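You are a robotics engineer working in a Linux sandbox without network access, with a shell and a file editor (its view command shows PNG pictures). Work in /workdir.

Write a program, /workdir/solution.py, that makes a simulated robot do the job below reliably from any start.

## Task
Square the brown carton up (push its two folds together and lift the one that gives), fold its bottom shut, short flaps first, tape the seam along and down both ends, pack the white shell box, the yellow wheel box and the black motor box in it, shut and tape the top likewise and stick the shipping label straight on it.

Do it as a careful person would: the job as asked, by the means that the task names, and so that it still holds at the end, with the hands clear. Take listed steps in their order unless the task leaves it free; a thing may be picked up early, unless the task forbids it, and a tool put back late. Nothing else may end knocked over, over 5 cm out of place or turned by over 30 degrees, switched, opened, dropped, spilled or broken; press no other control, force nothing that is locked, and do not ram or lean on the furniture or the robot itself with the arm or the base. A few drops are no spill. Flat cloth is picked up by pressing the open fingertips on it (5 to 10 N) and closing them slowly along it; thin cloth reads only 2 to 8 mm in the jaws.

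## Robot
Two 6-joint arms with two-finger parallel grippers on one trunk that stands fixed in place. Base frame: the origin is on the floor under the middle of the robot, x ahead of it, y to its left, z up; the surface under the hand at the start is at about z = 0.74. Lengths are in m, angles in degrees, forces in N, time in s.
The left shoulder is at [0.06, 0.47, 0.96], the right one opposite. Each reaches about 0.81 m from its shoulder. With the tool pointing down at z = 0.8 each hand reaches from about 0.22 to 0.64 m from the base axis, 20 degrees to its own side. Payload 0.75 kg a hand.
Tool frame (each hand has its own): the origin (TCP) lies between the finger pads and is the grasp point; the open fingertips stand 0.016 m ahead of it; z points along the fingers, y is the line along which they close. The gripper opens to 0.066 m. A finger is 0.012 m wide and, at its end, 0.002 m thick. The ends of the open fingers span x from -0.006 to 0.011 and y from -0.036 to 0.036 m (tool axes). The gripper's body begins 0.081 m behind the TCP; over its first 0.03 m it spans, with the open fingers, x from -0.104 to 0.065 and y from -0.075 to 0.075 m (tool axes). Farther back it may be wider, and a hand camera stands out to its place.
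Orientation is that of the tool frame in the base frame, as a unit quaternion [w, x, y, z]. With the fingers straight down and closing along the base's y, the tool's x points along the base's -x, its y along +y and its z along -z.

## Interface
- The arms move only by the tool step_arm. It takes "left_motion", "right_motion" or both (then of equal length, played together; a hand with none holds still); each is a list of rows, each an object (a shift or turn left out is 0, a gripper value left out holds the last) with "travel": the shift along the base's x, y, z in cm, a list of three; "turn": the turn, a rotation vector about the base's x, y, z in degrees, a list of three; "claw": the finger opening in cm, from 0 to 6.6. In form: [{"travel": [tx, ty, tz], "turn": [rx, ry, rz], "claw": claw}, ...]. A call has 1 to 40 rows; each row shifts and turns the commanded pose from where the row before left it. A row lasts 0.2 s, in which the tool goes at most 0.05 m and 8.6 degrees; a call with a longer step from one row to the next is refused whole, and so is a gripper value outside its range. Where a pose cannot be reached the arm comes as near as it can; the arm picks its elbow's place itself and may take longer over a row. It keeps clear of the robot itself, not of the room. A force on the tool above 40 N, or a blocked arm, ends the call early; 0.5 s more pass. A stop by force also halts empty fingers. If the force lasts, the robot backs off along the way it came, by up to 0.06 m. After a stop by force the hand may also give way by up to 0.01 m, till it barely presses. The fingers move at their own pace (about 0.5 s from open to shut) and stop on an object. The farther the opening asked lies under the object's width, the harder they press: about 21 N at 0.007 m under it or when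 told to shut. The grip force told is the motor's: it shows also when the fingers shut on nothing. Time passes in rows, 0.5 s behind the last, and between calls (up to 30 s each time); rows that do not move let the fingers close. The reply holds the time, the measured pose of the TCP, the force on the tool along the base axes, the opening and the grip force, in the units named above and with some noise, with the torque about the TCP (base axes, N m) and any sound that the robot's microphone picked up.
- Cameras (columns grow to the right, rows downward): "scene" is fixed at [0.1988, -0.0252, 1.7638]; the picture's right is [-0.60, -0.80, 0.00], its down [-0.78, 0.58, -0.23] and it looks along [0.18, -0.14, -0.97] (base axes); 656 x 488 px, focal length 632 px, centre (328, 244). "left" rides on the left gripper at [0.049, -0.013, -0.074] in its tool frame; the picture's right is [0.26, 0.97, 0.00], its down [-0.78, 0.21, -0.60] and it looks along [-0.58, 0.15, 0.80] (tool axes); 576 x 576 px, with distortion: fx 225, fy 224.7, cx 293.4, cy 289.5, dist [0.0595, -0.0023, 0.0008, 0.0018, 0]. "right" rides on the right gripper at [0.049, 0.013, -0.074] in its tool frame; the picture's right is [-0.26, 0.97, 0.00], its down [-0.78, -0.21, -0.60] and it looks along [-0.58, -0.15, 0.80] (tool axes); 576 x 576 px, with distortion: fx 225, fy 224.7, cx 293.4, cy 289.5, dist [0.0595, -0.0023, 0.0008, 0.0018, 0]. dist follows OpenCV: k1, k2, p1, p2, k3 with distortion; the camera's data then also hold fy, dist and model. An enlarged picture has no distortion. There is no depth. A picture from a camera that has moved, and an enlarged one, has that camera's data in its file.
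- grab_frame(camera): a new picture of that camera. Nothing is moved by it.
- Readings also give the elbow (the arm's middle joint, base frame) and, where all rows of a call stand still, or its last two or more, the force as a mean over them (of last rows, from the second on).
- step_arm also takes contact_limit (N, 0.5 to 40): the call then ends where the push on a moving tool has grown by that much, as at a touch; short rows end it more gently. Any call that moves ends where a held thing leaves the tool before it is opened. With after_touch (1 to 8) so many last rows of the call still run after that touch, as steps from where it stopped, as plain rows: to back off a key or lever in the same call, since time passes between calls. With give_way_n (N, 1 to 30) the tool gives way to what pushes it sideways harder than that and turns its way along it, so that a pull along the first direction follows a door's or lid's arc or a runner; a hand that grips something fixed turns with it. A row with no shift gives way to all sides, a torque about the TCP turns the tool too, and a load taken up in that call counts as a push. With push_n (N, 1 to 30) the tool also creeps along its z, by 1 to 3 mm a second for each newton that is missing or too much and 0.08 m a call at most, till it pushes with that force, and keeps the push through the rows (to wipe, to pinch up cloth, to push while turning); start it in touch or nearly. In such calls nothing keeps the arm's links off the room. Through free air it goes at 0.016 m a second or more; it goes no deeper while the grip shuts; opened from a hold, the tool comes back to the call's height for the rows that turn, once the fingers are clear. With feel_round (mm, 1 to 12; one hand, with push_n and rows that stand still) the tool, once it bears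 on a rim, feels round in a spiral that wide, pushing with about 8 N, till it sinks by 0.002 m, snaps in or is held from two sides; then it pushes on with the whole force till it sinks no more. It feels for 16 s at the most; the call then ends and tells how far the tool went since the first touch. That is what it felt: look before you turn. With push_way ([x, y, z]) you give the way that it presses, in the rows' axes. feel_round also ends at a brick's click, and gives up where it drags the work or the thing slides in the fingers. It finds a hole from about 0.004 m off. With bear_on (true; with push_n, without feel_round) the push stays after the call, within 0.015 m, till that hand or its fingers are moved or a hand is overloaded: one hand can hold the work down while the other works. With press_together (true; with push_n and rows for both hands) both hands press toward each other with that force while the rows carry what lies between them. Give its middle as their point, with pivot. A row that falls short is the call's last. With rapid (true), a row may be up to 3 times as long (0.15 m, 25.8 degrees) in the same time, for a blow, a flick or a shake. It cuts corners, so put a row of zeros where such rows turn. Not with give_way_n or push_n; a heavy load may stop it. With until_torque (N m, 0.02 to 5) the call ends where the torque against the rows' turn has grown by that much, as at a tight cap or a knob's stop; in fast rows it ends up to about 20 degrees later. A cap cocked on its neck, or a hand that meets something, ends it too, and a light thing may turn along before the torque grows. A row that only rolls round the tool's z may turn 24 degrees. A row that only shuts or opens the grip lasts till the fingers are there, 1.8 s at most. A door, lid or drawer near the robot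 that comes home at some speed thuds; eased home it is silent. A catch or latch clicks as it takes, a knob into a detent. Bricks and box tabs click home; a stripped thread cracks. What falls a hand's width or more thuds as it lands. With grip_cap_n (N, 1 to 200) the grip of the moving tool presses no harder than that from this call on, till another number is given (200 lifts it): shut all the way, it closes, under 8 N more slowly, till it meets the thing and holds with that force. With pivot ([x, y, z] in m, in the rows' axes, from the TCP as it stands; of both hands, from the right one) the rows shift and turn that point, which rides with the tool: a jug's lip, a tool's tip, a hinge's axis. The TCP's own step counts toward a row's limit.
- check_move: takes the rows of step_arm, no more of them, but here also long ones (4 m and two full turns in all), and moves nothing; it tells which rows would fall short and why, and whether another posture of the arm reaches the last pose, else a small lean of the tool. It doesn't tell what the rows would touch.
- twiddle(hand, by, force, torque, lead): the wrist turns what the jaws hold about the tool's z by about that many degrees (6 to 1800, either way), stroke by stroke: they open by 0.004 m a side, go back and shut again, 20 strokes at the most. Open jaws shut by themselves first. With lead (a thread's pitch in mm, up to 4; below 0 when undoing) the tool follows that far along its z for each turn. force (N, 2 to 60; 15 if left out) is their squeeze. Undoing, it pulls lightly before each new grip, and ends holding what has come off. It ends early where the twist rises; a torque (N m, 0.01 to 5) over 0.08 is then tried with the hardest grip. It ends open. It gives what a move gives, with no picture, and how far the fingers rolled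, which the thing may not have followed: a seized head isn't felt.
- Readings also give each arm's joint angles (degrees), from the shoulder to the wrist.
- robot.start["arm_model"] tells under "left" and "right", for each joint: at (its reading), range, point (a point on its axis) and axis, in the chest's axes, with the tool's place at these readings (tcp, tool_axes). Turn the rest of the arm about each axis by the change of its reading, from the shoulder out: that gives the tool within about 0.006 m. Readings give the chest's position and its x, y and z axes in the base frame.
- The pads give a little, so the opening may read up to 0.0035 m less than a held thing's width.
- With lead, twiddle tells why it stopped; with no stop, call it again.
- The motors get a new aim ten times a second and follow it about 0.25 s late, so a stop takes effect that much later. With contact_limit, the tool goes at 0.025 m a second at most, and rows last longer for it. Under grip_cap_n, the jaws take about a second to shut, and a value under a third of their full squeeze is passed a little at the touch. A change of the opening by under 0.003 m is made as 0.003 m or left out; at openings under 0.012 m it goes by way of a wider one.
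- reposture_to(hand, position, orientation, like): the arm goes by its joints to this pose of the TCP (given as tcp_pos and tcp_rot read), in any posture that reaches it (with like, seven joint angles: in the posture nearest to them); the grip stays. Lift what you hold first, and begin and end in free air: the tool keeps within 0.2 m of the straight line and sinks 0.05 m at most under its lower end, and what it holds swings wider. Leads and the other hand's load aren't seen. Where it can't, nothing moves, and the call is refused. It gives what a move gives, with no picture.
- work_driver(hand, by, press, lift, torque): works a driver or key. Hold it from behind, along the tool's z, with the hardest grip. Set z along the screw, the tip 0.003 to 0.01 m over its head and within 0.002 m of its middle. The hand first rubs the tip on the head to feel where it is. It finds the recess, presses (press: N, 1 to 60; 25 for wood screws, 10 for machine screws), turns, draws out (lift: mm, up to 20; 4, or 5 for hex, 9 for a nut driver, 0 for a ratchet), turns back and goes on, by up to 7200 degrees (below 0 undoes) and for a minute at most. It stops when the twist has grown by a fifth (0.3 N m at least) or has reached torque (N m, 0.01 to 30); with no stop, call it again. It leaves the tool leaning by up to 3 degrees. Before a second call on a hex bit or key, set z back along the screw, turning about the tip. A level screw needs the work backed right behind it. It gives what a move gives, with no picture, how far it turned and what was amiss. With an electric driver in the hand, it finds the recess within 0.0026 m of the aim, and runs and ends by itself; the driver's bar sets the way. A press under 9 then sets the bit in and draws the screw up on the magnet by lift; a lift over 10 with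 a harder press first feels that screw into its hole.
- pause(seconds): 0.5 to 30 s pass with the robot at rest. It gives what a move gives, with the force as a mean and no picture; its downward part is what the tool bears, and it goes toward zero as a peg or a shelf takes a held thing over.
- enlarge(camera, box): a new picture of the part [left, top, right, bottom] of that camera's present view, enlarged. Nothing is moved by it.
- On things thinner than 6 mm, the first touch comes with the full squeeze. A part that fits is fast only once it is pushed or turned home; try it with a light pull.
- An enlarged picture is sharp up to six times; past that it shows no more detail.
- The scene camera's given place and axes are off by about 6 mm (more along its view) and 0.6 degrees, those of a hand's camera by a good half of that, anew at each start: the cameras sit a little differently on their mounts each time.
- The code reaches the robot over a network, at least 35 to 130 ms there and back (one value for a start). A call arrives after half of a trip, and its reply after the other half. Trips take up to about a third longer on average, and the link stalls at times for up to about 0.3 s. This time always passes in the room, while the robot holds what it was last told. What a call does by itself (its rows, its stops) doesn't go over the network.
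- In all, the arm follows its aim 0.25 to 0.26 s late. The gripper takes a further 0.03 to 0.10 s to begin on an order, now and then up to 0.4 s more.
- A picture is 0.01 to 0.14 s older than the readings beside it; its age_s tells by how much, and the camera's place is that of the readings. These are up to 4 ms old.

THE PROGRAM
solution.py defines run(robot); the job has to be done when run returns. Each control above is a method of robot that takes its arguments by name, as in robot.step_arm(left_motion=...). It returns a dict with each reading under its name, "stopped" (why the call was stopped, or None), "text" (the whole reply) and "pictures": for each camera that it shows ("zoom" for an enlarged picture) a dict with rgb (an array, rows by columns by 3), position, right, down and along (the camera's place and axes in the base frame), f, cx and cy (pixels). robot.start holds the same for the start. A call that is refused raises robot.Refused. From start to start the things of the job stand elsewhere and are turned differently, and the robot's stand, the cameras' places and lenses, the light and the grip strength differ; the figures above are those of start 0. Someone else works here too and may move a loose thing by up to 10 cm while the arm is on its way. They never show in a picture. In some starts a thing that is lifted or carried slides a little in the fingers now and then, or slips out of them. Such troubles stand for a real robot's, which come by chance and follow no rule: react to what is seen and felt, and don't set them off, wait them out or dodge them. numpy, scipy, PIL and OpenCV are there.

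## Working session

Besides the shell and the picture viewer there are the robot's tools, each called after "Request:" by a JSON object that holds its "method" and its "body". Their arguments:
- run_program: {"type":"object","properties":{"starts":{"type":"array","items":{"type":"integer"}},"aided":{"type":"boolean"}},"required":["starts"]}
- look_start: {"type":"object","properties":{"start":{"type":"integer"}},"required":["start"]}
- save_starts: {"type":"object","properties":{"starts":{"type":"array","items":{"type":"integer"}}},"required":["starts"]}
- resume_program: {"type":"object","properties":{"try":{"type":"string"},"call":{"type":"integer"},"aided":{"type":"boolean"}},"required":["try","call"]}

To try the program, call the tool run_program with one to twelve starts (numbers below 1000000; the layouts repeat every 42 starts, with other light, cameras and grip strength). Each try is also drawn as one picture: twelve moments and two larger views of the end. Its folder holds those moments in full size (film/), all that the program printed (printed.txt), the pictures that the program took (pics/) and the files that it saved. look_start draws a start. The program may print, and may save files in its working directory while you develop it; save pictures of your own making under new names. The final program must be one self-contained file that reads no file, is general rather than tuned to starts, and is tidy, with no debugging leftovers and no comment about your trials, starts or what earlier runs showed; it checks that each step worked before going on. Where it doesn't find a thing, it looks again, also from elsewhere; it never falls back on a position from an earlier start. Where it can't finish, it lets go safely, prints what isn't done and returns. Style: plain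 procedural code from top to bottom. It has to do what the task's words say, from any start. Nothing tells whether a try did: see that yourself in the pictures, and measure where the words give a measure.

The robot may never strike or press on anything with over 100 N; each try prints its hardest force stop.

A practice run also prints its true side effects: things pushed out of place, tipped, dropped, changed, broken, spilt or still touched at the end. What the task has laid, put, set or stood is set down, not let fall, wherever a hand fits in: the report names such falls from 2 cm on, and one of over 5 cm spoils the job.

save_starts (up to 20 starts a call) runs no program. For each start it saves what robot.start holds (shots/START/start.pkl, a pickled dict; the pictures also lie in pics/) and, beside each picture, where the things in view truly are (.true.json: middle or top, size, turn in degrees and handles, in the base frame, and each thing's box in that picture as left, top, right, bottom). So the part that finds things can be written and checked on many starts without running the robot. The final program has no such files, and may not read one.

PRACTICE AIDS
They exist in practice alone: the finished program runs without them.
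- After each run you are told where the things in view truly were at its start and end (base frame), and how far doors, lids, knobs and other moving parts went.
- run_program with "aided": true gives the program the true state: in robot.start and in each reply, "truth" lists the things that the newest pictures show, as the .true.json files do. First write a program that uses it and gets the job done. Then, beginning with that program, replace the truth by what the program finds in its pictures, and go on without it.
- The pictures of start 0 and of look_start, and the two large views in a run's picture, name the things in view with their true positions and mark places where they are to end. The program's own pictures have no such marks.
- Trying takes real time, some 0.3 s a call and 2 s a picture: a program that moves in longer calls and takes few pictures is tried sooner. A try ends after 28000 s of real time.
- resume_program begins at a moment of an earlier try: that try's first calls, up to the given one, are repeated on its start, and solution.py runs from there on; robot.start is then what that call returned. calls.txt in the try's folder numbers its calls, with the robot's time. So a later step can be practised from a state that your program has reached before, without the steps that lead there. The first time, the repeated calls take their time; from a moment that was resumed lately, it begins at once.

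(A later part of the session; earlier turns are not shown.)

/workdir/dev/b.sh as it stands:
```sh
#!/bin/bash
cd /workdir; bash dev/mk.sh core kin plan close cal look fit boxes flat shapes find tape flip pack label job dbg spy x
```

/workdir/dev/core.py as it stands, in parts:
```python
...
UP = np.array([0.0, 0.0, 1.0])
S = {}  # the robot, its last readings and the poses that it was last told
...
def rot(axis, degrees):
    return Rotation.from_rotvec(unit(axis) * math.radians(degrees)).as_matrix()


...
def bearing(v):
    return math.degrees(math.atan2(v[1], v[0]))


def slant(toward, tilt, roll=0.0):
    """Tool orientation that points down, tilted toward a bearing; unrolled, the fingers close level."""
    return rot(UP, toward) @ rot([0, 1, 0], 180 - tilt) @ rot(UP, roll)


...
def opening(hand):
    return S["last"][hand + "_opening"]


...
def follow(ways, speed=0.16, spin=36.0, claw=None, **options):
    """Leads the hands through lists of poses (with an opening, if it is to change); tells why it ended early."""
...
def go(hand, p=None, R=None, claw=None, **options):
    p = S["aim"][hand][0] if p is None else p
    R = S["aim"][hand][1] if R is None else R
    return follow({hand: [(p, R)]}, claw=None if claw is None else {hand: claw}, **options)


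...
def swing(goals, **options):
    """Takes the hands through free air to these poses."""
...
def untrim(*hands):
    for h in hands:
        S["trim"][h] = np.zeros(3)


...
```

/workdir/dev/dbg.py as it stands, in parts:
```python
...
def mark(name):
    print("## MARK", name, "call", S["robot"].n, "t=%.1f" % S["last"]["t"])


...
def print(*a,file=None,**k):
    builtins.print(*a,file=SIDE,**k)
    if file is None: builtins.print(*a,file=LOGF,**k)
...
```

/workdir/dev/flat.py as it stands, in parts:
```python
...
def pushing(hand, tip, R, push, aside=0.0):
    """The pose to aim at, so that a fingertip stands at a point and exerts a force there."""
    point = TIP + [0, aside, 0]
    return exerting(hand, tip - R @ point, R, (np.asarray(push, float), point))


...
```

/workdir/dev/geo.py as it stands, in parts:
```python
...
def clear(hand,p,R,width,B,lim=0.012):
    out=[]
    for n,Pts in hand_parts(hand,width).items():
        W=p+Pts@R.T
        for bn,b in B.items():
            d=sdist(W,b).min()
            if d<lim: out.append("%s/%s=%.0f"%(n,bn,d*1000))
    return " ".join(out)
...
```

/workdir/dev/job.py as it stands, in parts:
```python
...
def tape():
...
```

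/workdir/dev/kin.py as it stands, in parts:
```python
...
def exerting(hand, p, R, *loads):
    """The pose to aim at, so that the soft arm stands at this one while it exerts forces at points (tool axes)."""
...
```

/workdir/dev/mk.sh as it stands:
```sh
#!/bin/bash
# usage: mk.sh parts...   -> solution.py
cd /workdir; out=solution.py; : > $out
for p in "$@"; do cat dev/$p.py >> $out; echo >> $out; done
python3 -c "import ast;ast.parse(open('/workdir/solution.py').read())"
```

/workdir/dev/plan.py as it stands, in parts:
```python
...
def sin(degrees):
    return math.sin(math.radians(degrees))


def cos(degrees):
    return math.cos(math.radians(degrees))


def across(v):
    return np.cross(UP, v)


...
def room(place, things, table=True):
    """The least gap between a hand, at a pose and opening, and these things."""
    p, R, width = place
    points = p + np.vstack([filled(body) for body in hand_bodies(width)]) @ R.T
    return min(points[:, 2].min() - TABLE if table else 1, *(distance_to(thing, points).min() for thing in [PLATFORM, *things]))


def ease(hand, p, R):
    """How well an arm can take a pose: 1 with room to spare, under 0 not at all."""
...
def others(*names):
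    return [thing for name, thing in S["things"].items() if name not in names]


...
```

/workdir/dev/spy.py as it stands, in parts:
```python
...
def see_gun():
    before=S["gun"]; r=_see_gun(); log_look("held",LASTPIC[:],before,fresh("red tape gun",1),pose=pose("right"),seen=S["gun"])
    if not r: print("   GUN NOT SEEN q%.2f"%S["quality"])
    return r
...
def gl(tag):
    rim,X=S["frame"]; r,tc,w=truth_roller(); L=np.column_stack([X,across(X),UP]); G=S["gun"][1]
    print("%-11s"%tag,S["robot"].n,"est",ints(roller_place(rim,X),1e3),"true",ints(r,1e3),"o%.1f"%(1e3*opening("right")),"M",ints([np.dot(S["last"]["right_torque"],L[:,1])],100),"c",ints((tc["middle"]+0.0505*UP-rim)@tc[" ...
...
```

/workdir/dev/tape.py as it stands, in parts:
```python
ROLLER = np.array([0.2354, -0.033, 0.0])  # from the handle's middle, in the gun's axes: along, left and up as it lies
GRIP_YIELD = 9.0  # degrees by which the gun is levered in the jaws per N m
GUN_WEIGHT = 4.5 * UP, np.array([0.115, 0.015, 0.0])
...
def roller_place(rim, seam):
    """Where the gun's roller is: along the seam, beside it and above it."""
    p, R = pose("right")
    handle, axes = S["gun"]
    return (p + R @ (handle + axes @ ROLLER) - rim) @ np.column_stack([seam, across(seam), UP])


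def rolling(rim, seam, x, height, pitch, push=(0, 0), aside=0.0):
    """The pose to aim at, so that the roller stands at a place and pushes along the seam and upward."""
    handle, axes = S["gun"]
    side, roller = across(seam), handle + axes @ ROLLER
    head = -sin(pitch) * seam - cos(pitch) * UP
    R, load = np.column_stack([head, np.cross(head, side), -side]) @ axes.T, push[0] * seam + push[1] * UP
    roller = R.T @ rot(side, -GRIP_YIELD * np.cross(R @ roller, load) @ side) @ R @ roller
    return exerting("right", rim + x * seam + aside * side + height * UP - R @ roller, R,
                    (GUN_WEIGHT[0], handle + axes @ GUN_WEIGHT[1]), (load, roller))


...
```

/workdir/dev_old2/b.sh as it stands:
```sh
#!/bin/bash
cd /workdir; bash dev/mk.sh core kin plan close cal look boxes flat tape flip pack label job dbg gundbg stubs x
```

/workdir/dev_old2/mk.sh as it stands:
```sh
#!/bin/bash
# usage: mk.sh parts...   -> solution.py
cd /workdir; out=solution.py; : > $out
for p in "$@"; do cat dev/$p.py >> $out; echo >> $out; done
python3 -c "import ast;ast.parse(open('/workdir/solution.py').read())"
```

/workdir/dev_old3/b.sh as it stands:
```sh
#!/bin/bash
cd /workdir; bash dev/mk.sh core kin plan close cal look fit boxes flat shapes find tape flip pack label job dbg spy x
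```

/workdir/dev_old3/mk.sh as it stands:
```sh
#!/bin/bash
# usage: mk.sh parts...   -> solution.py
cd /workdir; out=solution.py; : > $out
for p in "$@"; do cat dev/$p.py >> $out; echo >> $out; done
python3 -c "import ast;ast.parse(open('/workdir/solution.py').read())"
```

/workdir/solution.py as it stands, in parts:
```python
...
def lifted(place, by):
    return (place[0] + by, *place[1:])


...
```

View /workdir/dev/out/a.png

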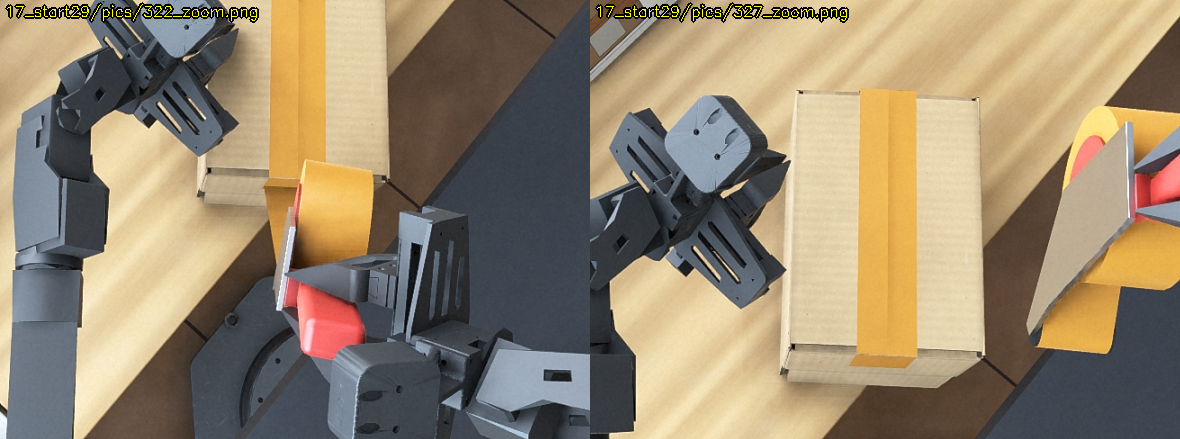

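```bash
cd /workdir && python3 - <<'E'
s=open('dev/tape.py').read()
i=s.index("def rolling")
s=s[:i]+'''def rolling(rim, seam, x, height, pitch, onward=0, upward=0, aside=0):
    """The pose to aim at, so that the roller stands at a place and pushes along the seam and upward."""
    handle, axes = S["gun"]
    side, roller = across(seam), handle + axes @ ROLLER
    head = -sin(pitch) * seam - cos(pitch) * UP
    R, push = np.column_stack([head, np.cross(head, side), -side]) @ axes.T, onward * seam + upward * UP
    roller = R.T @ rot(side, -GRIP_YIELD * np.cross(R @ roller, push) @ side) @ R @ roller
    return exerting("right", rim + x * seam + aside * side + height * UP - R @ roller, R,
                    (GUN_WEIGHT[0], handle + axes @ GUN_WEIGHT[1]), (push, roller))


def holding_down(rim, seam, push, lift=0.0):
    """The left hand with its shut fingers on the carton, beside the gun's track."""
    tip = rim - 0.025 * seam + 0.057 * across(seam) + (0.002 + lift) * UP
    return (*pushing("left", tip, slant(bearing(seam) - 60, 56), -push * UP), 0.004)


def lay_tape(rim, seam):
    """Rolls a strip up the far wall, along the seam and down the near wall, while the left hand holds the carton."""
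    side, snug = across(seam), opening("right")

    def roll(*stages, speed=0.06):
        """Tells whether tape was heard, as it is at a strip's start and after every 2 cm."""
        S["heard"].clear()
        follow({"right": [rolling(rim, seam, *stage) for stage in stages]}, speed=speed)
        gl("%.0f,%.0f" % (1000 * stages[-1][0], 1000 * stages[-1][1]) + ",%.0f" % max(np.abs(stages[-1][3:5] or [0])))
        return "rip" in S["heard"]

    def flattest(x, pitches):
        places = [rolling(rim, seam, x, -0.05, pitch) for pitch in pitches]
        return next((pitch for pitch, (p, R) in zip(pitches, places) if ease("right", p, R) > 0.25
                     and room((p, R, snug), others("gun", "roll")) > 0.012), pitches[-1])

    def steer(height=None):
        see_gun()
        _, y, z = roller_place(rim, seam)
        S["trim"]["right"] = S["trim"]["right"] - 0.7 * y * side - (0 if height is None else 0.8 * (z - height)) * UP

    swing({"right": rolling(rim, seam, 0.17, 0.0, 20, aside=-0.05)})
    see_gun()
    untrim("right")
    far, near = flattest(0.14, range(50, 33, -4)), flattest(-0.13, range(-78, -55, 2))
    print(far, near)
    go("right", *rolling(rim, seam, 0.145, -0.048, far))
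    for x in (0.138, 0.13):
        steer(-0.048)
        roll((x, -0.048, far))
    push = 2
    for height, drag in ((-0.048, 0), (-0.014, 0.2)):
        while not roll((0.125, height, far, -push, drag * push), speed=0.03) and opening("right") < snug + 0.0008 and push < 10:
            push += 1
    wall = roller_place(rim, seam)[0]
    for height in (-0.002, 0.006, 0.013, 0.02):
        roll((0.123, height, far - 4, -push, 0))
        if roller_place(rim, seam)[0] < wall - 0.008:
            break
    untrim("right")
    roll((0.11, 0.02, 35, -3, 0), (0.104, 0.02, 22, -2, -1), (0.101, 0.017, 10, -1, -3))
    steer()
    roll((0.1, 0.014, 0, -1, -7), (0.097, 0.014, -8, -1, -12))
    for x in (0.07, 0.045):
        steer()
        roll((x, 0.014, -8, -1, -12))
    untrim("left")
    follow({"left": [lifted(S["aim"]["left"], 0.025 * UP), lifted(S["aim"]["left"], 0.04 * UP + 0.06 * side)]})
    follow({"left": [holding_down(rim, seam, 0, 0.03), holding_down(rim, seam, 0, 0.01), holding_down(rim, seam, 11)]}, speed=0.08)
    for x in (0.005, -0.04, -0.08):
        steer()
        roll((x, 0.014, -8, -1, -11))
    follow({"left": [holding_down(rim, seam, 17)]})
    steer()
    roll((-0.108, 0.014, -10, -1, -10), (-0.118, 0.012, -14, 0, -8), speed=0.03)
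    roll((-0.126, 0.008, -25, 0, -3), *[(-0.13, -0.004, pitch) for pitch in np.linspace(-35, near, 4)])
    for _ in range(2):
        steer(-0.004)
        roll((-0.128, -0.004, near))
    push, silent = 3, 4
    for height in np.arange(-0.008, -0.055, -0.0045):
        silent = 0 if roll((-0.125, height, near, push, -0.25 * push, 0.001 * push), speed=0.03) else silent + 1
        push += silent > 4 and opening("right") < snug + 0.0006
    mark("down")
    untrim("right")
    roll((-0.14, -0.05, near + 7), (-0.15, -0.045, -50), (-0.165, -0.04, -35), (-0.18, -0.03, -20))
    see_gun()
    roll((-0.18, 0.07, -20), (-0.1, 0.1, 0, 0, 0, -0.12))
    untrim("left")
    follow({"left": [holding_down(rim, seam, 0, 0.06)]})
'''
open('dev/tape.py','w').write(s)
E
grep -n "def pushing" -A6 dev/flat.py; bash dev/b.sh; for r in runs/101_start*; do echo -n "$r "; grep -h "right_gripper_force" $r/texts.txt | awk '{if($2>m)m=$2} END{print m}'; done
```

```text
12:def pushing(hand, tip, R, push, aside=0.0):
13-    """The pose to aim at, so that a fingertip stands at a point and exerts a force there."""
14-    point = TIP + [0, aside, 0]
15-    return exerting(hand, tip - R @ point, R, (np.asarray(push, float), point))
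16-
17-
18-def drag(*points):
runs/101_start0 21.6
runs/101_start10 27.3
runs/101_start16 27.6
runs/101_start19 18.5
runs/101_start29 28.5
runs/101_start32 21.0
runs/101_start33 33.0
runs/101_start5 33.7
```

Request:
{"method": "resume_program", "body": {"try": "101_start29", "call": 213, "aided": true}}

```text
start 29: the program ran to its end; ended at 476 s after 85 calls; force stops 0; side effects: parcel gun is still touched; sold shell is still touched; sold wheels is still touched; sold motor is still touched; picture: runs/118_start29/film.png
truly, at the start (base frame, m): brown carton middle [0.477, -0.157, 0.742], turned -87.0 degrees; white shell box middle [0.557, 0.024, 0.774], turned 0.0 degrees; brown carton inside top [0.433, -0.159, 0.818], turned -87.0 degrees; yellow wheel box middle [0.453, 0.149, 0.755], turned 3.0 degrees; black motor box middle [0.334, 0.099, 0.758], turned -61.0 degrees; shipping label middle [0.576, 0.149, 0.815], turned -87.0 degrees; brown carton front bottom flap middle [0.389, -0.161, 0.742], turned to 0.0 degrees (shut 90.0, open 0.0); brown carton back bottom flap middle [0.395, -0.311, 0.751], turned to 0.0 degrees (shut 90.0, open 0.0); brown carton left bottom flap middle [0.391, -0.126, 0.748], turned to 0.0 degrees (shut 90.0, open 0.0); brown carton back wall middle [0.484, -0.307, 0.751], turned to 178.0 degrees (shut 90.0, open 0.0); brown carton left wall middle [0.476, -0.122, 0.748], turned to 2.0 degrees (shut 90.0, open 0.0); brown carton front top flap middle [0.566, -0.153, 0.742], turned to 0.0 degrees (shut 90.0, open 0.0); brown carton back top flap middle [0.573, -0.303, 0.751], turned to 0.0 degrees (shut 90.0, open 0.0); brown carton left top flap middle [0.561, -0.118, 0.748], turned to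 0.0 degrees (shut 90.0, open 0.0); label feeder middle [0.614, 0.151, 0.777], turned -87.0 degrees; red tape gun middle [0.489, -0.549, 0.769], turned 7.0 degrees
truly, at the end (base frame, m): brown carton middle [0.417, -0.116, 0.866], turned 129.0 degrees; brown carton inside top [0.357, -0.164, 0.911], turned 129.0 degrees; black motor box middle [0.006, -0.062, 0.851], turned -90.0 degrees; shipping label middle [0.576, 0.149, 0.815], turned -87.0 degrees; red tape gun middle [0.23, -0.198, 1.169], turned 60.0 degrees; brown carton front bottom flap middle [0.388, -0.14, 0.917], turned to 90.2 degrees (shut 90.0, open 0.0); brown carton right bottom flap middle [0.311, -0.107, 0.913], turned to 89.9 degrees (shut 90.0, open 0.0); brown carton back bottom flap middle [0.327, -0.188, 0.917], turned to 90.0 degrees (shut 90.0, open 0.0); brown carton left bottom flap middle [0.404, -0.221, 0.913], turned to 89.9 degrees (shut 90.0, open 0.0); brown carton right wall middle [0.287, -0.077, 0.866], turned to 90.0 degrees (shut 90.0, open 0.0); brown carton back wall middle [0.298, -0.212, 0.866], turned to 90.0 degrees (shut 90.0, open 0.0); brown carton left wall middle [0.428, -0.251, 0.866], turned to 90.0 degrees (shut 90.0, open 0.0); brown carton front top flap middle [0.417, -0.116, 0.778], turned to 0.2 degrees (shut 90.0, open 0.0); brown carton right top flap middle [0.287, -0.077, 0.782], turned to 0.0 degrees (shut 90.0, open 0.0); label feeder middle [0.614, 0.151, 0.777], turned -87.0 degrees; carton leaflet middle [0.793, -0.074, 0.873], turned -91.0 degrees
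truly, parts that move: brown carton front bottom flap turns from 90 (shut) to 0 (open) degrees: 0 at the start, 0 to 90.3 on the way, 90.2 at the end; brown carton back bottom flap turns from 90 (shut) to 0 (open) degrees: 0 at the start, 0 to 90.3 on the way, 90 at the end; brown carton left bottom flap turns from 90 (shut) to 0 (open) degrees: 0 at the start, 0 to 90 on the way, 89.9 at the end; brown carton back wall turns from 90 (shut) to 0 (open) degrees: 178 at the start, 90 to 178 on the way, 90 at the end; brown carton left wall turns from 90 (shut) to 0 (open) degrees: 2 at the start, 2 to 90 on the way, 90 at the end; brown carton front top flap turns from 90 (shut) to 0 (open) degrees: 0 at the start, -1 to 0.2 on the way, 0.2 at the end; brown carton back top flap turns from 90 (shut) to 0 (open) degrees: 0 at the start, 0 to 0 on the way, 0 at the end; brown carton left top flap turns from 90 (shut) to 0 (open) degrees: 0 at the start, 0 to 0 on the way, -0 at the end
-100,100,0  296 est [-99 -116 109] true [-107 -118 112] o22.1 M [-3] c [1 3 1] snap
## END call 298
```

```bash
cd /workdir && cat runs/118_start29/log.txt
```

```text
restored 116 call 213
50 -72
138,-48,0   222 est [139 2 -47] true [136 3 -41] o21.7 M [-11] c [0 1 1] 
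130,-48,0   225 est [131 1 -52] true [129 4 -46] o21.7 M [-11] c [0 1 1] 
125,-48,2   227 est [125 1 -46] true [124 5 -42] o21.9 M [-53] c [0 1 1] rip
125,-14,2   229 est [123 2 -10] true [125 5 -11] o21.9 M [-66] c [0 1 1] 
125,-14,3   231 est [120 2 -3] true [126 4 -8] o22.1 M [-89] c [0 1 1] rip
123,-2,3    233 est [119 2 5] true [125 3 -2] o22.2 M [-61] c [0 1 1] 
123,6,3     235 est [111 1 17] true [117 4 11] o22.2 M [-33] c [0 1 1] 
101,17,3    237 est [102 1 20] true [107 3 19] o22.1 M [17] c [0 1 1] 
97,14,12    240 est [91 -5 11] true [79 -1 13] o21.9 M [16] c [0 1 1] rip
70,14,12    243 est [63 -2 10] true [53 2 14] o21.9 M [13] c [0 1 1] rip
45,14,12    246 est [38 -1 10] true [30 3 14] o21.9 M [14] c [0 1 1] rip
5,14,11     251 est [0 -1 11] true [-9 1 14] o21.9 M [14] c [0 2 1] rip
-40,14,11   254 est [-46 -1 10] true [-55 2 14] o21.9 M [13] c [0 2 1] rip
-80,14,11   257 est [-86 0 11] true [-96 3 14] o21.9 M [17] c [0 2 1] rip
-118,12,8   261 est [-124 -1 8] true [-132 2 11] o21.9 M [28] c [0 3 1] 
-130,-4,0   263 est [-130 8 11] true [-142 9 1] o21.7 M [45] c [0 3 1] 
-128,-4,0   266 est [-127 3 -3] true [-138 5 -11] o21.7 M [24] c [0 3 1] 
-128,-4,0   269 est [-127 1 -5] true [-138 4 -12] o21.7 M [28] c [0 3 1] 
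-125,-8,3   271 est [-118 3 -4] true [-128 6 -10] o21.7 M [25] c [0 3 1] 
-125,-12,4  273 est [-115 3 -5] true [-125 5 -10] o21.7 M [28] c [0 3 1] 
-125,-17,5  275 est [-114 5 -9] true [-126 5 -17] o21.9 M [30] c [0 3 1] 
-125,-22,6  277 est [-113 6 -10] true [-126 5 -20] o21.9 M [48] c [1 3 1] 
-125,-26,7  279 est [-112 6 -12] true [-126 2 -24] o21.9 M [41] c [1 3 1] 
-125,-31,8  281 est [-111 7 -13] true [-126 2 -26] o21.9 M [46] c [1 3 1] 
-125,-35,9  283 est [-110 7 -15] true [-126 2 -30] o22.1 M [50] c [1 3 1] rip
-125,-40,9  285 est [-110 7 -18] true [-126 0 -33] o22.1 M [49] c [1 3 1] 
-125,-44,9  287 est [-109 8 -22] true [-126 -1 -38] o22.1 M [49] c [1 3 1] 
-125,-49,9  289 est [-109 7 -27] true [-127 -2 -43] o22.1 M [47] c [1 3 1] 
-125,-53,9  291 est [-109 7 -31] true [-126 -3 -46] o22.1 M [46] c [1 3 1] 
## MARK down call 291 t=463.9
-180,-30,0  293 est [-179 2 -24] true [-202 -7 -21] o22.1 M [1] c [1 3 1] 
  !! call 295 heard: snap
-100,100,0  296 est [-99 -116 109] true [-107 -118 112] o22.1 M [-3] c [1 3 1] snap
## END call 298
```

```bash
cd /workdir && cat > dev/x.py <<'E'
RESUME=251; TAIL=20; GL=1
def body():
    S["step"]="tape"
    rim,seam=S["frame"]
    def roll(*stages,show=True):
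        S["heard"].clear()
        follow({"right": [rolling(rim, seam, *stage) for stage in stages]}, speed=0.06)
        gl("%.0f"%(1000*stages[-1][0]))
    roll((0,0.05,-8),(0.108,0.06,-8))
    x=0.108
    for hop in (0,0.041,0.047,0.055,0.064):
        old=x; x-=hop
        roll((old,0.03,-8),(x,0.03,-8),(x,0.014,-8),(x,0.014,-8,0,-12))
E
bash dev/b.sh
```

```text
(no output)
```

Request:
{"method": "resume_program", "body": {"try": "118_start29", "call": 251, "aided": true}}

```text
start 29: the program ran to its end; ended at 458 s after 13 calls; force stops 0; side effects: parcel front bottom is still touched; parcel gun is still touched; sold shell is still touched; sold wheels is still touched; sold motor is still touched; picture: runs/119_start29/film.png
truly, at the start (base frame, m): brown carton middle [0.477, -0.157, 0.742], turned -87.0 degrees; white shell box middle [0.557, 0.024, 0.774], turned 0.0 degrees; brown carton inside top [0.433, -0.159, 0.818], turned -87.0 degrees; yellow wheel box middle [0.453, 0.149, 0.755], turned 3.0 degrees; black motor box middle [0.334, 0.099, 0.758], turned -61.0 degrees; shipping label middle [0.576, 0.149, 0.815], turned -87.0 degrees; brown carton front bottom flap middle [0.389, -0.161, 0.742], turned to 0.0 degrees (shut 90.0, open 0.0); brown carton back bottom flap middle [0.395, -0.311, 0.751], turned to 0.0 degrees (shut 90.0, open 0.0); brown carton left bottom flap middle [0.391, -0.126, 0.748], turned to 0.0 degrees (shut 90.0, open 0.0); brown carton back wall middle [0.484, -0.307, 0.751], turned to 178.0 degrees (shut 90.0, open 0.0); brown carton left wall middle [0.476, -0.122, 0.748], turned to 2.0 degrees (shut 90.0, open 0.0); brown carton front top flap middle [0.566, -0.153, 0.742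], turned to 0.0 degrees (shut 90.0, open 0.0); brown carton back top flap middle [0.573, -0.303, 0.751], turned to 0.0 degrees (shut 90.0, open 0.0); brown carton left top flap middle [0.561, -0.118, 0.748], turned to 0.0 degrees (shut 90.0, open 0.0); label feeder middle [0.614, 0.151, 0.777], turned -87.0 degrees; red tape gun middle [0.489, -0.549, 0.769], turned 7.0 degrees
truly, at the end (base frame, m): brown carton middle [0.417, -0.116, 0.866], turned 129.0 degrees; brown carton inside top [0.357, -0.164, 0.911], turned 129.0 degrees; black motor box middle [0.006, -0.062, 0.851], turned -90.0 degrees; shipping label middle [0.576, 0.149, 0.815], turned -87.0 degrees; brown carton front bottom flap middle [0.387, -0.14, 0.917], turned to 90.3 degrees (shut 90.0, open 0.0); red tape gun middle [0.31, -0.106, 1.07], turned -79.0 degrees; brown carton right bottom flap middle [0.311, -0.106, 0.913], turned to 90.0 degrees (shut 90.0, open 0.0); brown carton back bottom flap middle [0.327, -0.188, 0.917], turned to 90.1 degrees (shut 90.0, open 0.0); brown carton right wall middle [0.287, -0.077, 0.866], turned to 90.0 degrees (shut 90.0, open 0.0); brown carton left bottom flap middle [0.404, -0.221, 0.913], turned to 90.0 degrees (shut 90.0, open 0.0); brown carton front top flap middle [0.417, -0.116, 0.778], turned to 0.2 degrees (shut 90.0, open 0.0); brown carton back wall middle [0.298, -0.212, 0.866], turned to 90.0 degrees (shut 90.0, open 0.0); brown carton left wall middle [0.427, -0.251, 0.866], turned to 90.0 degrees (shut 90.0, open 0.0); brown carton right top flap middle [0.287, -0.077, 0.781], turned to 0.0 degrees (shut 90.0, open 0.0); label feeder middle [0.614, 0.151, 0.777], turned -87.0 degrees; carton leaflet middle [0.793, -0.074, 0.873],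 turned -91.0 degrees
truly, parts that move: brown carton front bottom flap turns from 90 (shut) to 0 (open) degrees: 0 at the start, 0 to 90.3 on the way, 90.3 at the end; brown carton back bottom flap turns from 90 (shut) to 0 (open) degrees: 0 at the start, 0 to 90.3 on the way, 90.1 at the end; brown carton left bottom flap turns from 90 (shut) to 0 (open) degrees: 0 at the start, 0 to 90 on the way, 90 at the end; brown carton back wall turns from 90 (shut) to 0 (open) degrees: 178 at the start, 90 to 178 on the way, 90 at the end; brown carton left wall turns from 90 (shut) to 0 (open) degrees: 2 at the start, 2 to 90 on the way, 90 at the end; brown carton front top flap turns from 90 (shut) to 0 (open) degrees: 0 at the start, -1 to 0.2 on the way, 0.2 at the end; brown carton back top flap turns from 90 (shut) to 0 (open) degrees: 0 at the start, 0 to 0 on the way, 0 at the end; brown carton left top flap turns from 90 (shut) to 0 (open) degrees: 0 at the start, 0 to 0 on the way, -0 at the end
restored 118 call 252
  !! call 252 heard: snap
108         254 est [110 10 69] true [101 13 73] o21.9 M [4] c [0 3 1] snap
108         256 est [112 0 10] true [103 2 14] o21.9 M [19] c [0 3 1] rip
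67          258 est [73 -1 10] true [60 1 14] o21.9 M [6] c [0 3 1] rip
20          260 est [26 -1 10] true [12 0 14] o21.9 M [18] c [0 2 1] rip
  !! call 261 heard: snap, rip
-35         262 est [-31 -1 10] true [-45 1 13] o21.7 M [27] c [0 2 1] snap rip
  !! call 263 heard: snap, rip
-99         264 est [-97 -4 6] true [-118 -2 8] o22.1 M [46] c [0 3 1] snap rip
## END call 264
```

```bash
cd /workdir && python3 - <<'E'
s=open('dev/tape.py').read()
i=s.index('    go("right", *rolling(rim, seam, 0.145'); j=s.index('    for x in (0.07, 0.045)')
s=s[:i]+'''    roll((0.145, -0.045, far))
    steer(-0.045)
    roll((0.137, -0.045, far))
    for height in (-0.045, -0.011):
        steer(height if height < -0.04 else None)
        roll((0.131, height, far))
        for push in range(2, 10):
            if roll((0.125, height - 0.0015 * push, far, -push, -0.25 * push), speed=0.03) or giving():
                break
        roll((0.13, height, far))
    untrim("right")
    roll((0.128, 0.018, far - 4), (0.112, 0.024, 34), (0.104, 0.022, 22), (0.102, 0.018, 10))
    steer()
    roll((0.102, 0.014, 0, 0, -11), (0.098, 0.014, -4, 0, -12))
'''+s[j:]
s=s.replace("roll((x, 0.014, -8, -1, -12))","roll((x, 0.014, -8, 0, -12))").replace("roll((x, 0.014, -8, -1, -11))","roll((x, 0.014, -8, 0, -11))").replace("(-0.108, 0.014, -10, -1, -10), (-0.118, 0.012, -14, 0, -8)","(-0.11, 0.014, -10, 0, -10), (-0.12, 0.012, -14, 0, -8)")
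i=s.index("    push, silent = 3, 4"); j=s.index('    mark("down")')
s=s[:i]+'''    push, silent = 4, 6
    for height in np.arange(-0.008, -0.056, -0.0035):
        silent = 0 if roll((-0.125, height, near, push, -0.25 * push, 0.0007 * push), speed=0.03) else silent + 1
        push += silent > 6 and push < 12 and not giving()
    whole = "snap" not in S["heard"] and silent < 9
'''+s[j:]
s=s.replace('''        S["heard"].clear()
        follow''','''        S["heard"].discard("rip")
        follow''')
s=s.replace('''    def flattest(''','''    def giving():
        return opening("right") > snug + 0.0007

    def flattest(''')
s=s.replace('''    swing({"right": rolling(rim, seam, 0.17''','''    S["heard"].clear()
    swing({"right": rolling(rim, seam, 0.17''')
s=s.replace('''    follow({"left": [holding_down(rim, seam, 0, 0.06)]})
''','''    follow({"left": [holding_down(rim, seam, 0, 0.06)]})
    return whole
''')
s=s.replace('''while the left hand holds the carton."""
    side, snug''','''while the left hand holds the carton.

    The tape takes at about 5 N and bridges up to 5 cm. On the walls the roller slides down as it presses, which levers the
    gun least. Tells whether the strip was heard to run through in one piece.
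    """
    side, snug''')
open('dev/tape.py','w').write(s)
E
cat dev/flip.py dev/pack.py dev/label.py
```

```text
def clasping(axle, seam, gap=0.0, squeeze=0.0):
    """Both hands with the flats of their shut fingertips on the carton's end walls."""
    return {hand: pushing(hand, axle + (0.115 + gap) * out, leaning(out, 43, across(seam)), -squeeze * out + 0.5 * UP)
            for hand, out in zip(HANDS, (-seam, seam))}


def both(*stages):
    return {hand: [stage[hand] for stage in stages] for hand in HANDS}


def clasp(axle, seam):
    travel({hand: (*place, 0.0) for hand, place in clasping(axle + 0.02 * UP, seam, 0.03).items()}, 1.02)
    swing(clasping(axle, seam, 0.012))
    follow(both(clasping(axle, seam, 0, 3), clasping(axle, seam, 0, 10)), speed=0.04)


def unclasp(axle, seam):
    follow(both(clasping(axle, seam), clasping(axle, seam, 0.02), clasping(axle + 0.1 * UP, seam, 0.03)))


def lay_over(middle, seam, goal):
    """Lifts the near side of the carton, so that it tips away from the robot, and lays it on its side."""
    axle, turned = level(middle - 0.04 * across(seam), TABLE + 0.125), heading(SEAM)
    clasp(axle, seam)
    stages = [clasping(axle + 0.012 * across(seam) + 0.03 * UP, seam, 0, 10)]
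    stages += [clasping(level(goal - back * across(turned), TABLE + height), turned, 0, 10)
               for back, height in ((0.04, 0.197), (0.035, 0.165), (0.02, 0.145), (0, 0.114))]
    follow(both(*stages), speed=0.03, spin=10)
    unclasp(level(goal, TABLE + 0.119), turned)


FLOOR = TABLE + 0.008  # of the upright carton
BERTHS = {"black": (0.057, 0.03, 14), "yellow": (-0.043, 0.033, 14), "white": (0.0, -0.023, -8)}  # along, aside, lean


def astride(rim, seam, finger, *stages):
    """Both hands astride the long flaps, with the tip of the outer (1) or inner (-1) finger so far out and up from the crease."""
    ways = {}
    for hand, out, R in (("left", across(seam), slant(bearing(seam), 32)), ("right", -across(seam), slant(bearing(-seam), 30, 180))):
        ways[hand] = [fingertip(rim - 0.025 * seam + (WIDTH + aside) * out + up * UP, R, finger * out, width) for aside, up, width in stages]
    return ways


def spread_flaps(rim, seam):
    """Bends both long flaps outward at once, to make room for the hand."""
    def arc(*angles):
        return astride(rim, seam, -1, *[(0.06 * sin(angle), 0.06 * cos(angle), 0.044) for angle in angles])

    travel({hand: lifted(way[0], 0.035 * UP) for hand, way in arc(-12).items()}, rim[2] + 0.13)
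    follow(arc(-12, 0, 20, 40, 60, 80, 100), speed=0.08)
    follow({hand: way + [lifted(way[-1], 0.06 * UP)] for hand, way in arc(70, 45, 30).items()})


def raise_flaps(rim, seam):
    """Brings the long flaps upright again."""
    def ways(*stages):
        return astride(rim, seam, 1, *stages)

    travel({hand: way[0] for hand, way in ways((0.076, 0.09, 0.066)).items()}, rim[2] + 0.13)
    follow(ways((0.076, 0.033, 0.066), (0.05, 0.043, 0.06), (0.028, 0.054, 0.048), (0.005, 0.06, 0.036)), speed=0.08)
    lead(ways(*[(-0.014, 0.06, 0.03)] * 3), speed=0.08)
    untrim(*HANDS)
    follow(ways((0.014, 0.062, 0.03), (0.014, 0.12, 0.03)))


def boards(rim, seam, spread):
    """The walls and top flaps of the open carton, thickened outward."""
    parts = []
    for out, half, length, angle in ((seam, LENGTH, 0.15, -3), (-seam, LENGTH, 0.15, -3),
                                     (across(seam), WIDTH, 0.22, spread), (-across(seam), WIDTH, 0.22, spread)):
        wall = np.column_stack([across(out), -out, UP])
        flap = rot(across(out), angle) @ wall
        parts += [solid(rim + half * out + axes @ [0, -0.03, up], axes, (length, 0.0635, height))
                  for axes, up, height in ((wall, -0.05, 0.1), (flap, 0.038, 0.076))]
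    return parts


def berths(name, rim, seam):
    """How a box is to land in the carton, either way round; it leans a little, which keeps the hand off the side wall."""
    along, aside, lean = BERTHS[name]
    size = BOX_SIZES[name]
    centre = level(rim + along * seam + aside * across(seam), FLOOR + (size[2] * cos(lean) + size[1] * abs(sin(lean))) / 2)
    return [solid(centre, rot(seam, lean) @ rot(UP, bearing(seam) + turn), size) for turn in (0, 180)]


PINCH = 0.011  # how much of the label's length the fingers take


def take_label(label):
    """Pinches the end of the label that stands out of the feeder, and peels it off."""
    ahead = label["axes"][:, 0]
    R = pitched(25, ahead)
    p = label["centre"] - (LABEL[0] / 2 - PINCH) * ahead - R @ TIP
    reach("left", p - 0.025 * ahead, R)
    go("left", p, speed=0.05)
    settle("left")
    grip("left", 0.0)
    follow({"left": [(p - back * ahead + up * UP, R) for back, up in ((0.003, 0.012), (0.012, 0.03), (0.025, 0.05), (0.04, 0.07))]},
           speed=0.03)


def lay_label(middle, seam, askew):
    """Lowers the hanging label onto the carton, far end first, and lets go once the other hand holds it down."""
    def at(x, z, pitch):
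        R = pitched(pitch, rot(UP, -askew) @ seam)
        return middle + x * seam + z * UP - R @ TIP, R

    travel({"left": at(-0.022, 0.07, 25)}, middle[2] + 0.09)
    lead({"left": [at(-0.022, 0.045, 25), at(-0.028, 0.03, 27), at(-0.033, 0.015, 32), at(-0.035, 0.005, 36)]}, speed=0.03)
    travel({"right": (*dabbing(middle, seam, 0.02, 0, 0.03), 0.0)}, middle[2] + 0.1)
    follow({"right": [dabbing(middle, seam, 0.02, 0, 0.003), dabbing(middle, seam, 0.02, 0)]}, speed=0.04)
    grip("left", 0.008)
    follow({"left": [at(-0.052, 0.011, 36), at(-0.08, 0.06, 30)]}, speed=0.04)


def dabbing(middle, seam, x, aside, up=0.0):
    """The right hand with its fingertips over the label, or pressing on it."""
    R = slant(bearing(-seam) - 25, 25)
    return pushing("right", middle + x * seam + aside * across(seam) + (up + 0.002) * UP, R, (0 if up else -5) * UP)


def press_label(middle, seam):
    """Presses the label down all over; a stroke would drag the light carton along."""
    spots = [(x, aside) for aside in (0, 0.019, -0.019) for x in np.linspace(0.038, -0.038, 7)]
    travel({"right": (*dabbing(middle, seam, *spots[0], 0.03), 0.0)}, middle[2] + 0.1)
    follow({"right": [dabbing(middle, seam, *spot, up) for spot in spots for up in (0.012, 0.004, 0, 0, 0, 0.012, 0.012)]})
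```

```bash
cd /workdir && cat dev/flat.py dev/boxes.py
```

```text
TIP = np.array([0.0, 0.0, 0.016])
SPOT, SEAM = np.array([0.368, -0.145, TABLE]), -45  # the place and bearing at which both hands get at the carton best


def tip_of(hand, aside=0.0):
    p, R = pose(hand)
    return p + R @ (TIP + [0, aside, 0])


def pushing(hand, tip, R, push, aside=0.0):
    """The pose to aim at, so that a fingertip stands at a point and exerts a force there."""
    point = TIP + [0, aside, 0]
    return exerting(hand, tip - R @ point, R, (np.asarray(push, float), point))


def drag(*points):
    """Slides the flat carton by a fingertip pressed on it."""
    R = slant(45, 12)
    points = [level(point, TABLE + 0.012) for point in points]
    travel({"right": (points[0] + 0.02 * UP - R @ TIP, R, 0.0)}, 0.88)
    way = [pushing("right", two, R, 2.8 * unit(two - one) - 7 * UP) for one, two in zip(points, points[1:])]
    follow({"right": [pushing("right", points[0], R, -7 * UP)] + way}, speed=0.06)
    go("right", *pushing("right", points[-1] + 0.03 * UP, R, 0 * UP))


def drag_flat(middle, along, goal, yaw):
    """Pulls the flat carton by its middle, and then swings its right end round."""
    turn = yaw - bearing(along)
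    pivot = goal - 0.02 * heading(yaw)
    if np.linalg.norm(level(pivot + 0.02 * along - middle, 0)) > 0.006:
        drag(middle - 0.02 * along, pivot)
    if abs(turn) > 2:
        drag(*[pivot + 0.16 * rot(UP, turn * share) @ along for share in (0, 0.33, 0.67, 1)])


def left_fold(middle, along, shear):
    """Where the left hand stops the carton, a little toward the robot from the middle of the fold."""
    return level(middle - (0.111 + 0.075 * cos(shear)) * along - 0.02 * across(along), TABLE + 0.002)


def suits_squaring(middle, yaw):
    """How well the hands get at a flat carton that lies there, and how free it is to rise: 1 at best."""
    along = heading(yaw)
    fold, things = left_fold(middle, along, 0), others()
    worths = [1.0]
    for hand, out, tip, tilt in (("left", -along, fold - 0.01 * along, 45), ("left", -along, fold - 0.015 * along, 38),
                                 ("left", -along, fold - 0.06 * along + 0.06 * UP, 38),
                                 ("right", along, fold + 0.387 * along + 0.02 * across(along), 38)):
        R = leaning(out, tilt, -across(along))
        worths += [ease(hand, tip - R @ TIP, R) / 0.6, room((tip - R @ TIP, R, 0.02), things, False) / 0.02]
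    ends = np.linspace(-0.107, 0.147, 12)[:, None, None] * across(along)
    sweep = np.linspace(0, 1, 12)[:, None] * np.array([0.372 * along, 0.153 * UP, 0.108 * (UP - along)])[:, None]
    points = (fold - 0.009 * along + ends + sweep.reshape(-1, 3)).reshape(-1, 3)
    return min(*worths, *((distance_to(thing, points).min() + 0.004) / 0.02 for thing in [PLATFORM, *things]))


def place_for_squaring():
    def liking(place):
        (x, y, _), yaw = place
        return -2 * abs(x - 0.375) - abs(y + 0.16) / 2 - abs(yaw + 92) / 100

    places = [(np.array([x, y, TABLE]), yaw) for x in (0.32, 0.335, 0.35, 0.375) for y in np.arange(-0.24, -0.03, 0.015)
              for yaw in (-86, -91, -96)]
    best, most = None, -9.0
    for place in sorted(places, key=liking, reverse=True):
        worth = suits_squaring(*place) + liking(place) if 1 + liking(place) > most else most
        if worth > most:
            best, most = place, worth
    return best


def square_up(middle, along, angle):
    """Pushes the two folds together and lifts the right one over, so far that the carton springs back square."""
    fold = left_fold(middle, along, angle) - 0.008 * along
    hinge, radius = fold + 0.219 * along + 0.02 * across(along), 0.149
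    outer = np.sign(leaning(along, 38, -across(along))[:, 1] @ along) / 2

    def stop(out, push, tilt=38, up=0.0):
        return pushing("left", fold - out * along + up * UP, leaning(-along, tilt, -across(along)), push)

    def catch(tip, push, angle):
        """The outer finger pushes the fold; once the carton has opened, the other one comes down on its top."""
        tilt, width = np.interp(angle, [16, 38, 78, 136], [25, 38, 38, 18]), np.interp(angle, [16, 38], [0.048, 0.02])
        return *pushing("right", tip, leaning(along, tilt, -across(along)), push, outer * width), width

    def arc(angle, inward, downward, out=0.0):
        return catch(hinge + (radius + out) * (cos(angle) * along + sin(angle) * UP), -inward * along - downward * UP, angle)

    def squeeze(stages):
        return follow({"left": [stop(0.003, inward * along - 6 * UP, np.interp(angle, [30, 75], [38, 45]))
                                for angle, inward, _ in stages], "right": [arc(*stage) for stage in stages]}, speed=0.08)

    def fingertip_now():
        return tip_of("right", outer * opening("right"))

    beside = hinge + 0.176 * along
    travel({"left": (*stop(0.004, 0 * UP, up=0.02), 0.0), "right": catch(beside + 0.02 * UP, 0 * UP, 0)})
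    follow({"left": [stop(0.004, -6 * UP)], "right": [catch(beside, -7 * UP, 0)]}, speed=0.06)
    fold[2], hinge[2] = tip_of("left")[2], fingertip_now()[2]
    untrim("right")
    follow({"left": [stop(0.004, -6 * UP)], "right": [arc(angle, 0, 0, 0.022)]})
    settle("right", tolerance=0.0007, tries=3)
    stages = [(3.5, 9, 0), (4.5, 15, 0), (7, 21, 0), (11, 23, 0), (16, 20, 1), (22, 14, 2), (30, 9, 3), (38, 7, 4), (60, 5, 5)]
    if squeeze([(angle, 4, 0), (angle, 8, 0)] + [stage for stage in stages if stage[0] > angle] + [(max(angle, 78), 5, 8)]):
        return
    for _ in range(3):
        sunk = radius - math.hypot(*(fingertip_now() - hinge) @ np.array([along, UP]).T)
        radius -= sunk
        if sunk < 0.004:
            break
        squeeze([(max(angle, 78), 5, 8)])
    if squeeze([(91, 4, 16)]):
        return
    follow({"left": [stop(0.03, 0 * UP, up=0.01), stop(0.06, 0 * UP, up=0.06), stop(0.16, 0 * UP, up=0.13)]})
    follow({"right": [arc(100, 3, 16), arc(112, 2, 13), arc(124, 1, 10), arc(136, 0, 8)]}, speed=0.08)
    pause(15)
    follow({"right": [arc(angle, 0, 0) for angle in (125, 110, 95, 85)] + [arc(85, 0, 0, 0.04)]}, speed=0.1)


def pitched(pitch, forward):
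    """The fingers point forward and down, one above the other."""
    return tool_axes(forward * cos(pitch) - UP * sin(pitch), forward * sin(pitch) + UP * cos(pitch))


def stand_up(edge, back, tall):
    """Takes the lying carton by the edge of its upper flap and stands it with that end up; tells whether it held on."""
    askew = rot([0, 1, 0], np.clip(bearing(back) - 15, 0, 30))

    def tipped(pitch, forward=back):
        return pitched(pitch, forward) @ rot(UP, 180) @ askew

    ahead = unit(level(tipped(22)[:, 2], 0))
    travel({"right": (edge - 0.04 * ahead + 0.03 * UP, tipped(30), 0.06)})
    reach("right", edge - 0.03 * ahead + 0.004 * UP, tipped(22))
    pinch = edge + 0.016 * back - 0.002 * UP
    go("right", pinch, speed=0.08)
    if grip("right", 0.0) < 0.0012:
        grip("right", 0.05)
        shift("right", 0.03 * UP - 0.05 * ahead)
        return False
    inward = -across(heading(SEAM))
    end, over = level(SPOT + WIDTH * inward, TABLE + tall - 0.016), np.array([0.4, SPOT[1], TABLE + tall + 0.07])
    untrim("right")
    way = [(pinch + (over - pinch) * [share ** 2, share ** 2, share], tipped(22 + 64 * share)) for share in (0.25, 0.5, 0.75, 1)]
    follow({"right": way + [(level(end, over[2]), tipped(88, inward)), (end + 0.02 * UP, tipped(91, inward))]}, speed=0.12)
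    settle("right")
    go("right", end - 0.003 * UP, speed=0.05)
    held = opening("right") > 0.0012
    grip("right", 0.03)
    shift("right", 0.06 * UP)
    return held


BOX_SIZES = {"white": np.array([0.16, 0.05, 0.068]), "yellow": np.array([0.112, 0.032, 0.03]),
             "black": np.array([0.058, 0.042, 0.036])}
PARKING = {"white": (-0.083, 0.0), "yellow": (0.006, 0.045), "black": (0.006, -0.065)}  # on the platform, where both arms reach
GENTLE = 7  # the white box is crushed by a full grip


def holds(box):
    """Ways to take a box by its sides, the plainest first: what each costs, and the tool's place and axes in the box's axes."""
    length, _, height = box["size"]
    depth, off_centre = (0.022, 0.015) if height > 0.05 else (0.016, length / 2 - 0.018)
    found = []
    for tilt, lean, along, roll in itertools.product((0, 8, -8, 16, -16, 24, -24, 35, -35, 46, -46), (0, 10, -10, 18, -18),
                                                     (0, off_centre, -off_centre), (0, 180)):
        R = rot([1, 0, 0], lean) @ slant(0, tilt, roll)
        found.append((abs(tilt) / 100 + abs(lean) / 30 + 0.3 * (along != 0), [along, 0, height / 2 - depth] - R @ TIP, R))
    return sorted(found, key=lambda hold: hold[0])


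def held_at(box, hold):
    return box["centre"] + box["axes"] @ hold[1], box["axes"] @ hold[2]


def jaws_for(box, spare):
    return min(box["size"][1] + spare, 0.066)


def plan_move(name, goals, hands=HANDS, obstacles=()):
    """The hand and hold that suit best for taking a box to one of these goals."""
    box, around = S["things"][name], others(name)
    best, most = None, -9.0

    def worth(hand, where, hold, spare, things, gap):
        p, R = held_at(where, hold)
        easy = min(ease(hand, p, R), ease(hand, p + 0.07 * UP, R))
        return easy if easy < 0 else min(easy, room((p, R, jaws_for(box, spare)), things) / gap)

    for hold, hand in itertools.product(holds(box), hands):
        if most >= 1 - hold[0]:
            break
        first = worth(hand, box, hold, 0.024, around, 0.01)
        for goal in goals if first > max(0, most + hold[0]) else []:
            both_ends = min(first, worth(hand, goal, hold, 0.012, around + list(obstacles), 0.006))
            if both_ends > max(0, most + hold[0]):
                best, most = (hand, hold, goal), both_ends - hold[0]
    return best


def take_box(name, goals, **options):
    """Grips and lifts a box; tells the hand, the hold and the goal, or None."""
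    for _ in range(4):
        plan = plan_move(name, goals, **options)
        if plan is None:
            return None
        hand, hold, goal = plan
        box = S["things"][name]
        p, R = held_at(box, hold)
        rest(*[other for other in HANDS if other != hand])
        travel({hand: (p + 0.07 * UP, R, jaws_for(box, 0.024))})
        if not find(name, [sight(hand)]):
            return None
        seen = S["things"][name]
        if np.linalg.norm(seen["centre"] - box["centre"]) > 0.015 or seen["axes"][:, 0] @ box["axes"][:, 0] < cos(9):
            continue
        p, R = held_at(seen, hold)
        follow({hand: [(p + 0.045 * UP, R), (p, R)]}, speed=0.1)
        if abs(miss(hand)[2]) < 0.007:
            settle(hand)
            if abs(grip(hand, 0.0, grip_cap_n=GENTLE) - box["size"][1]) < 0.005:
                shift(hand, 0.03 * UP, speed=0.08)
                return plan
        grip(hand, 0.066)
        shift(hand, 0.08 * UP)
    return None


def put_box(name, hand, hold, goal, height):
    """Carries the box in the hand to its goal and sets it down; tells whether it was still there."""
    p, R = held_at(goal, hold)
    width = goal["size"][1]
    travel({hand: (p + 0.06 * UP, R)}, height)
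    there = opening(hand) > width - 0.008
    if there:
        go(hand, p - 0.002 * UP, speed=0.07)
        S["things"][name] = goal
    grip(hand, jaws_for(goal, 0.014), grip_cap_n=200)
    shift(hand, 0.06 * UP, speed=0.1)
    return there
```

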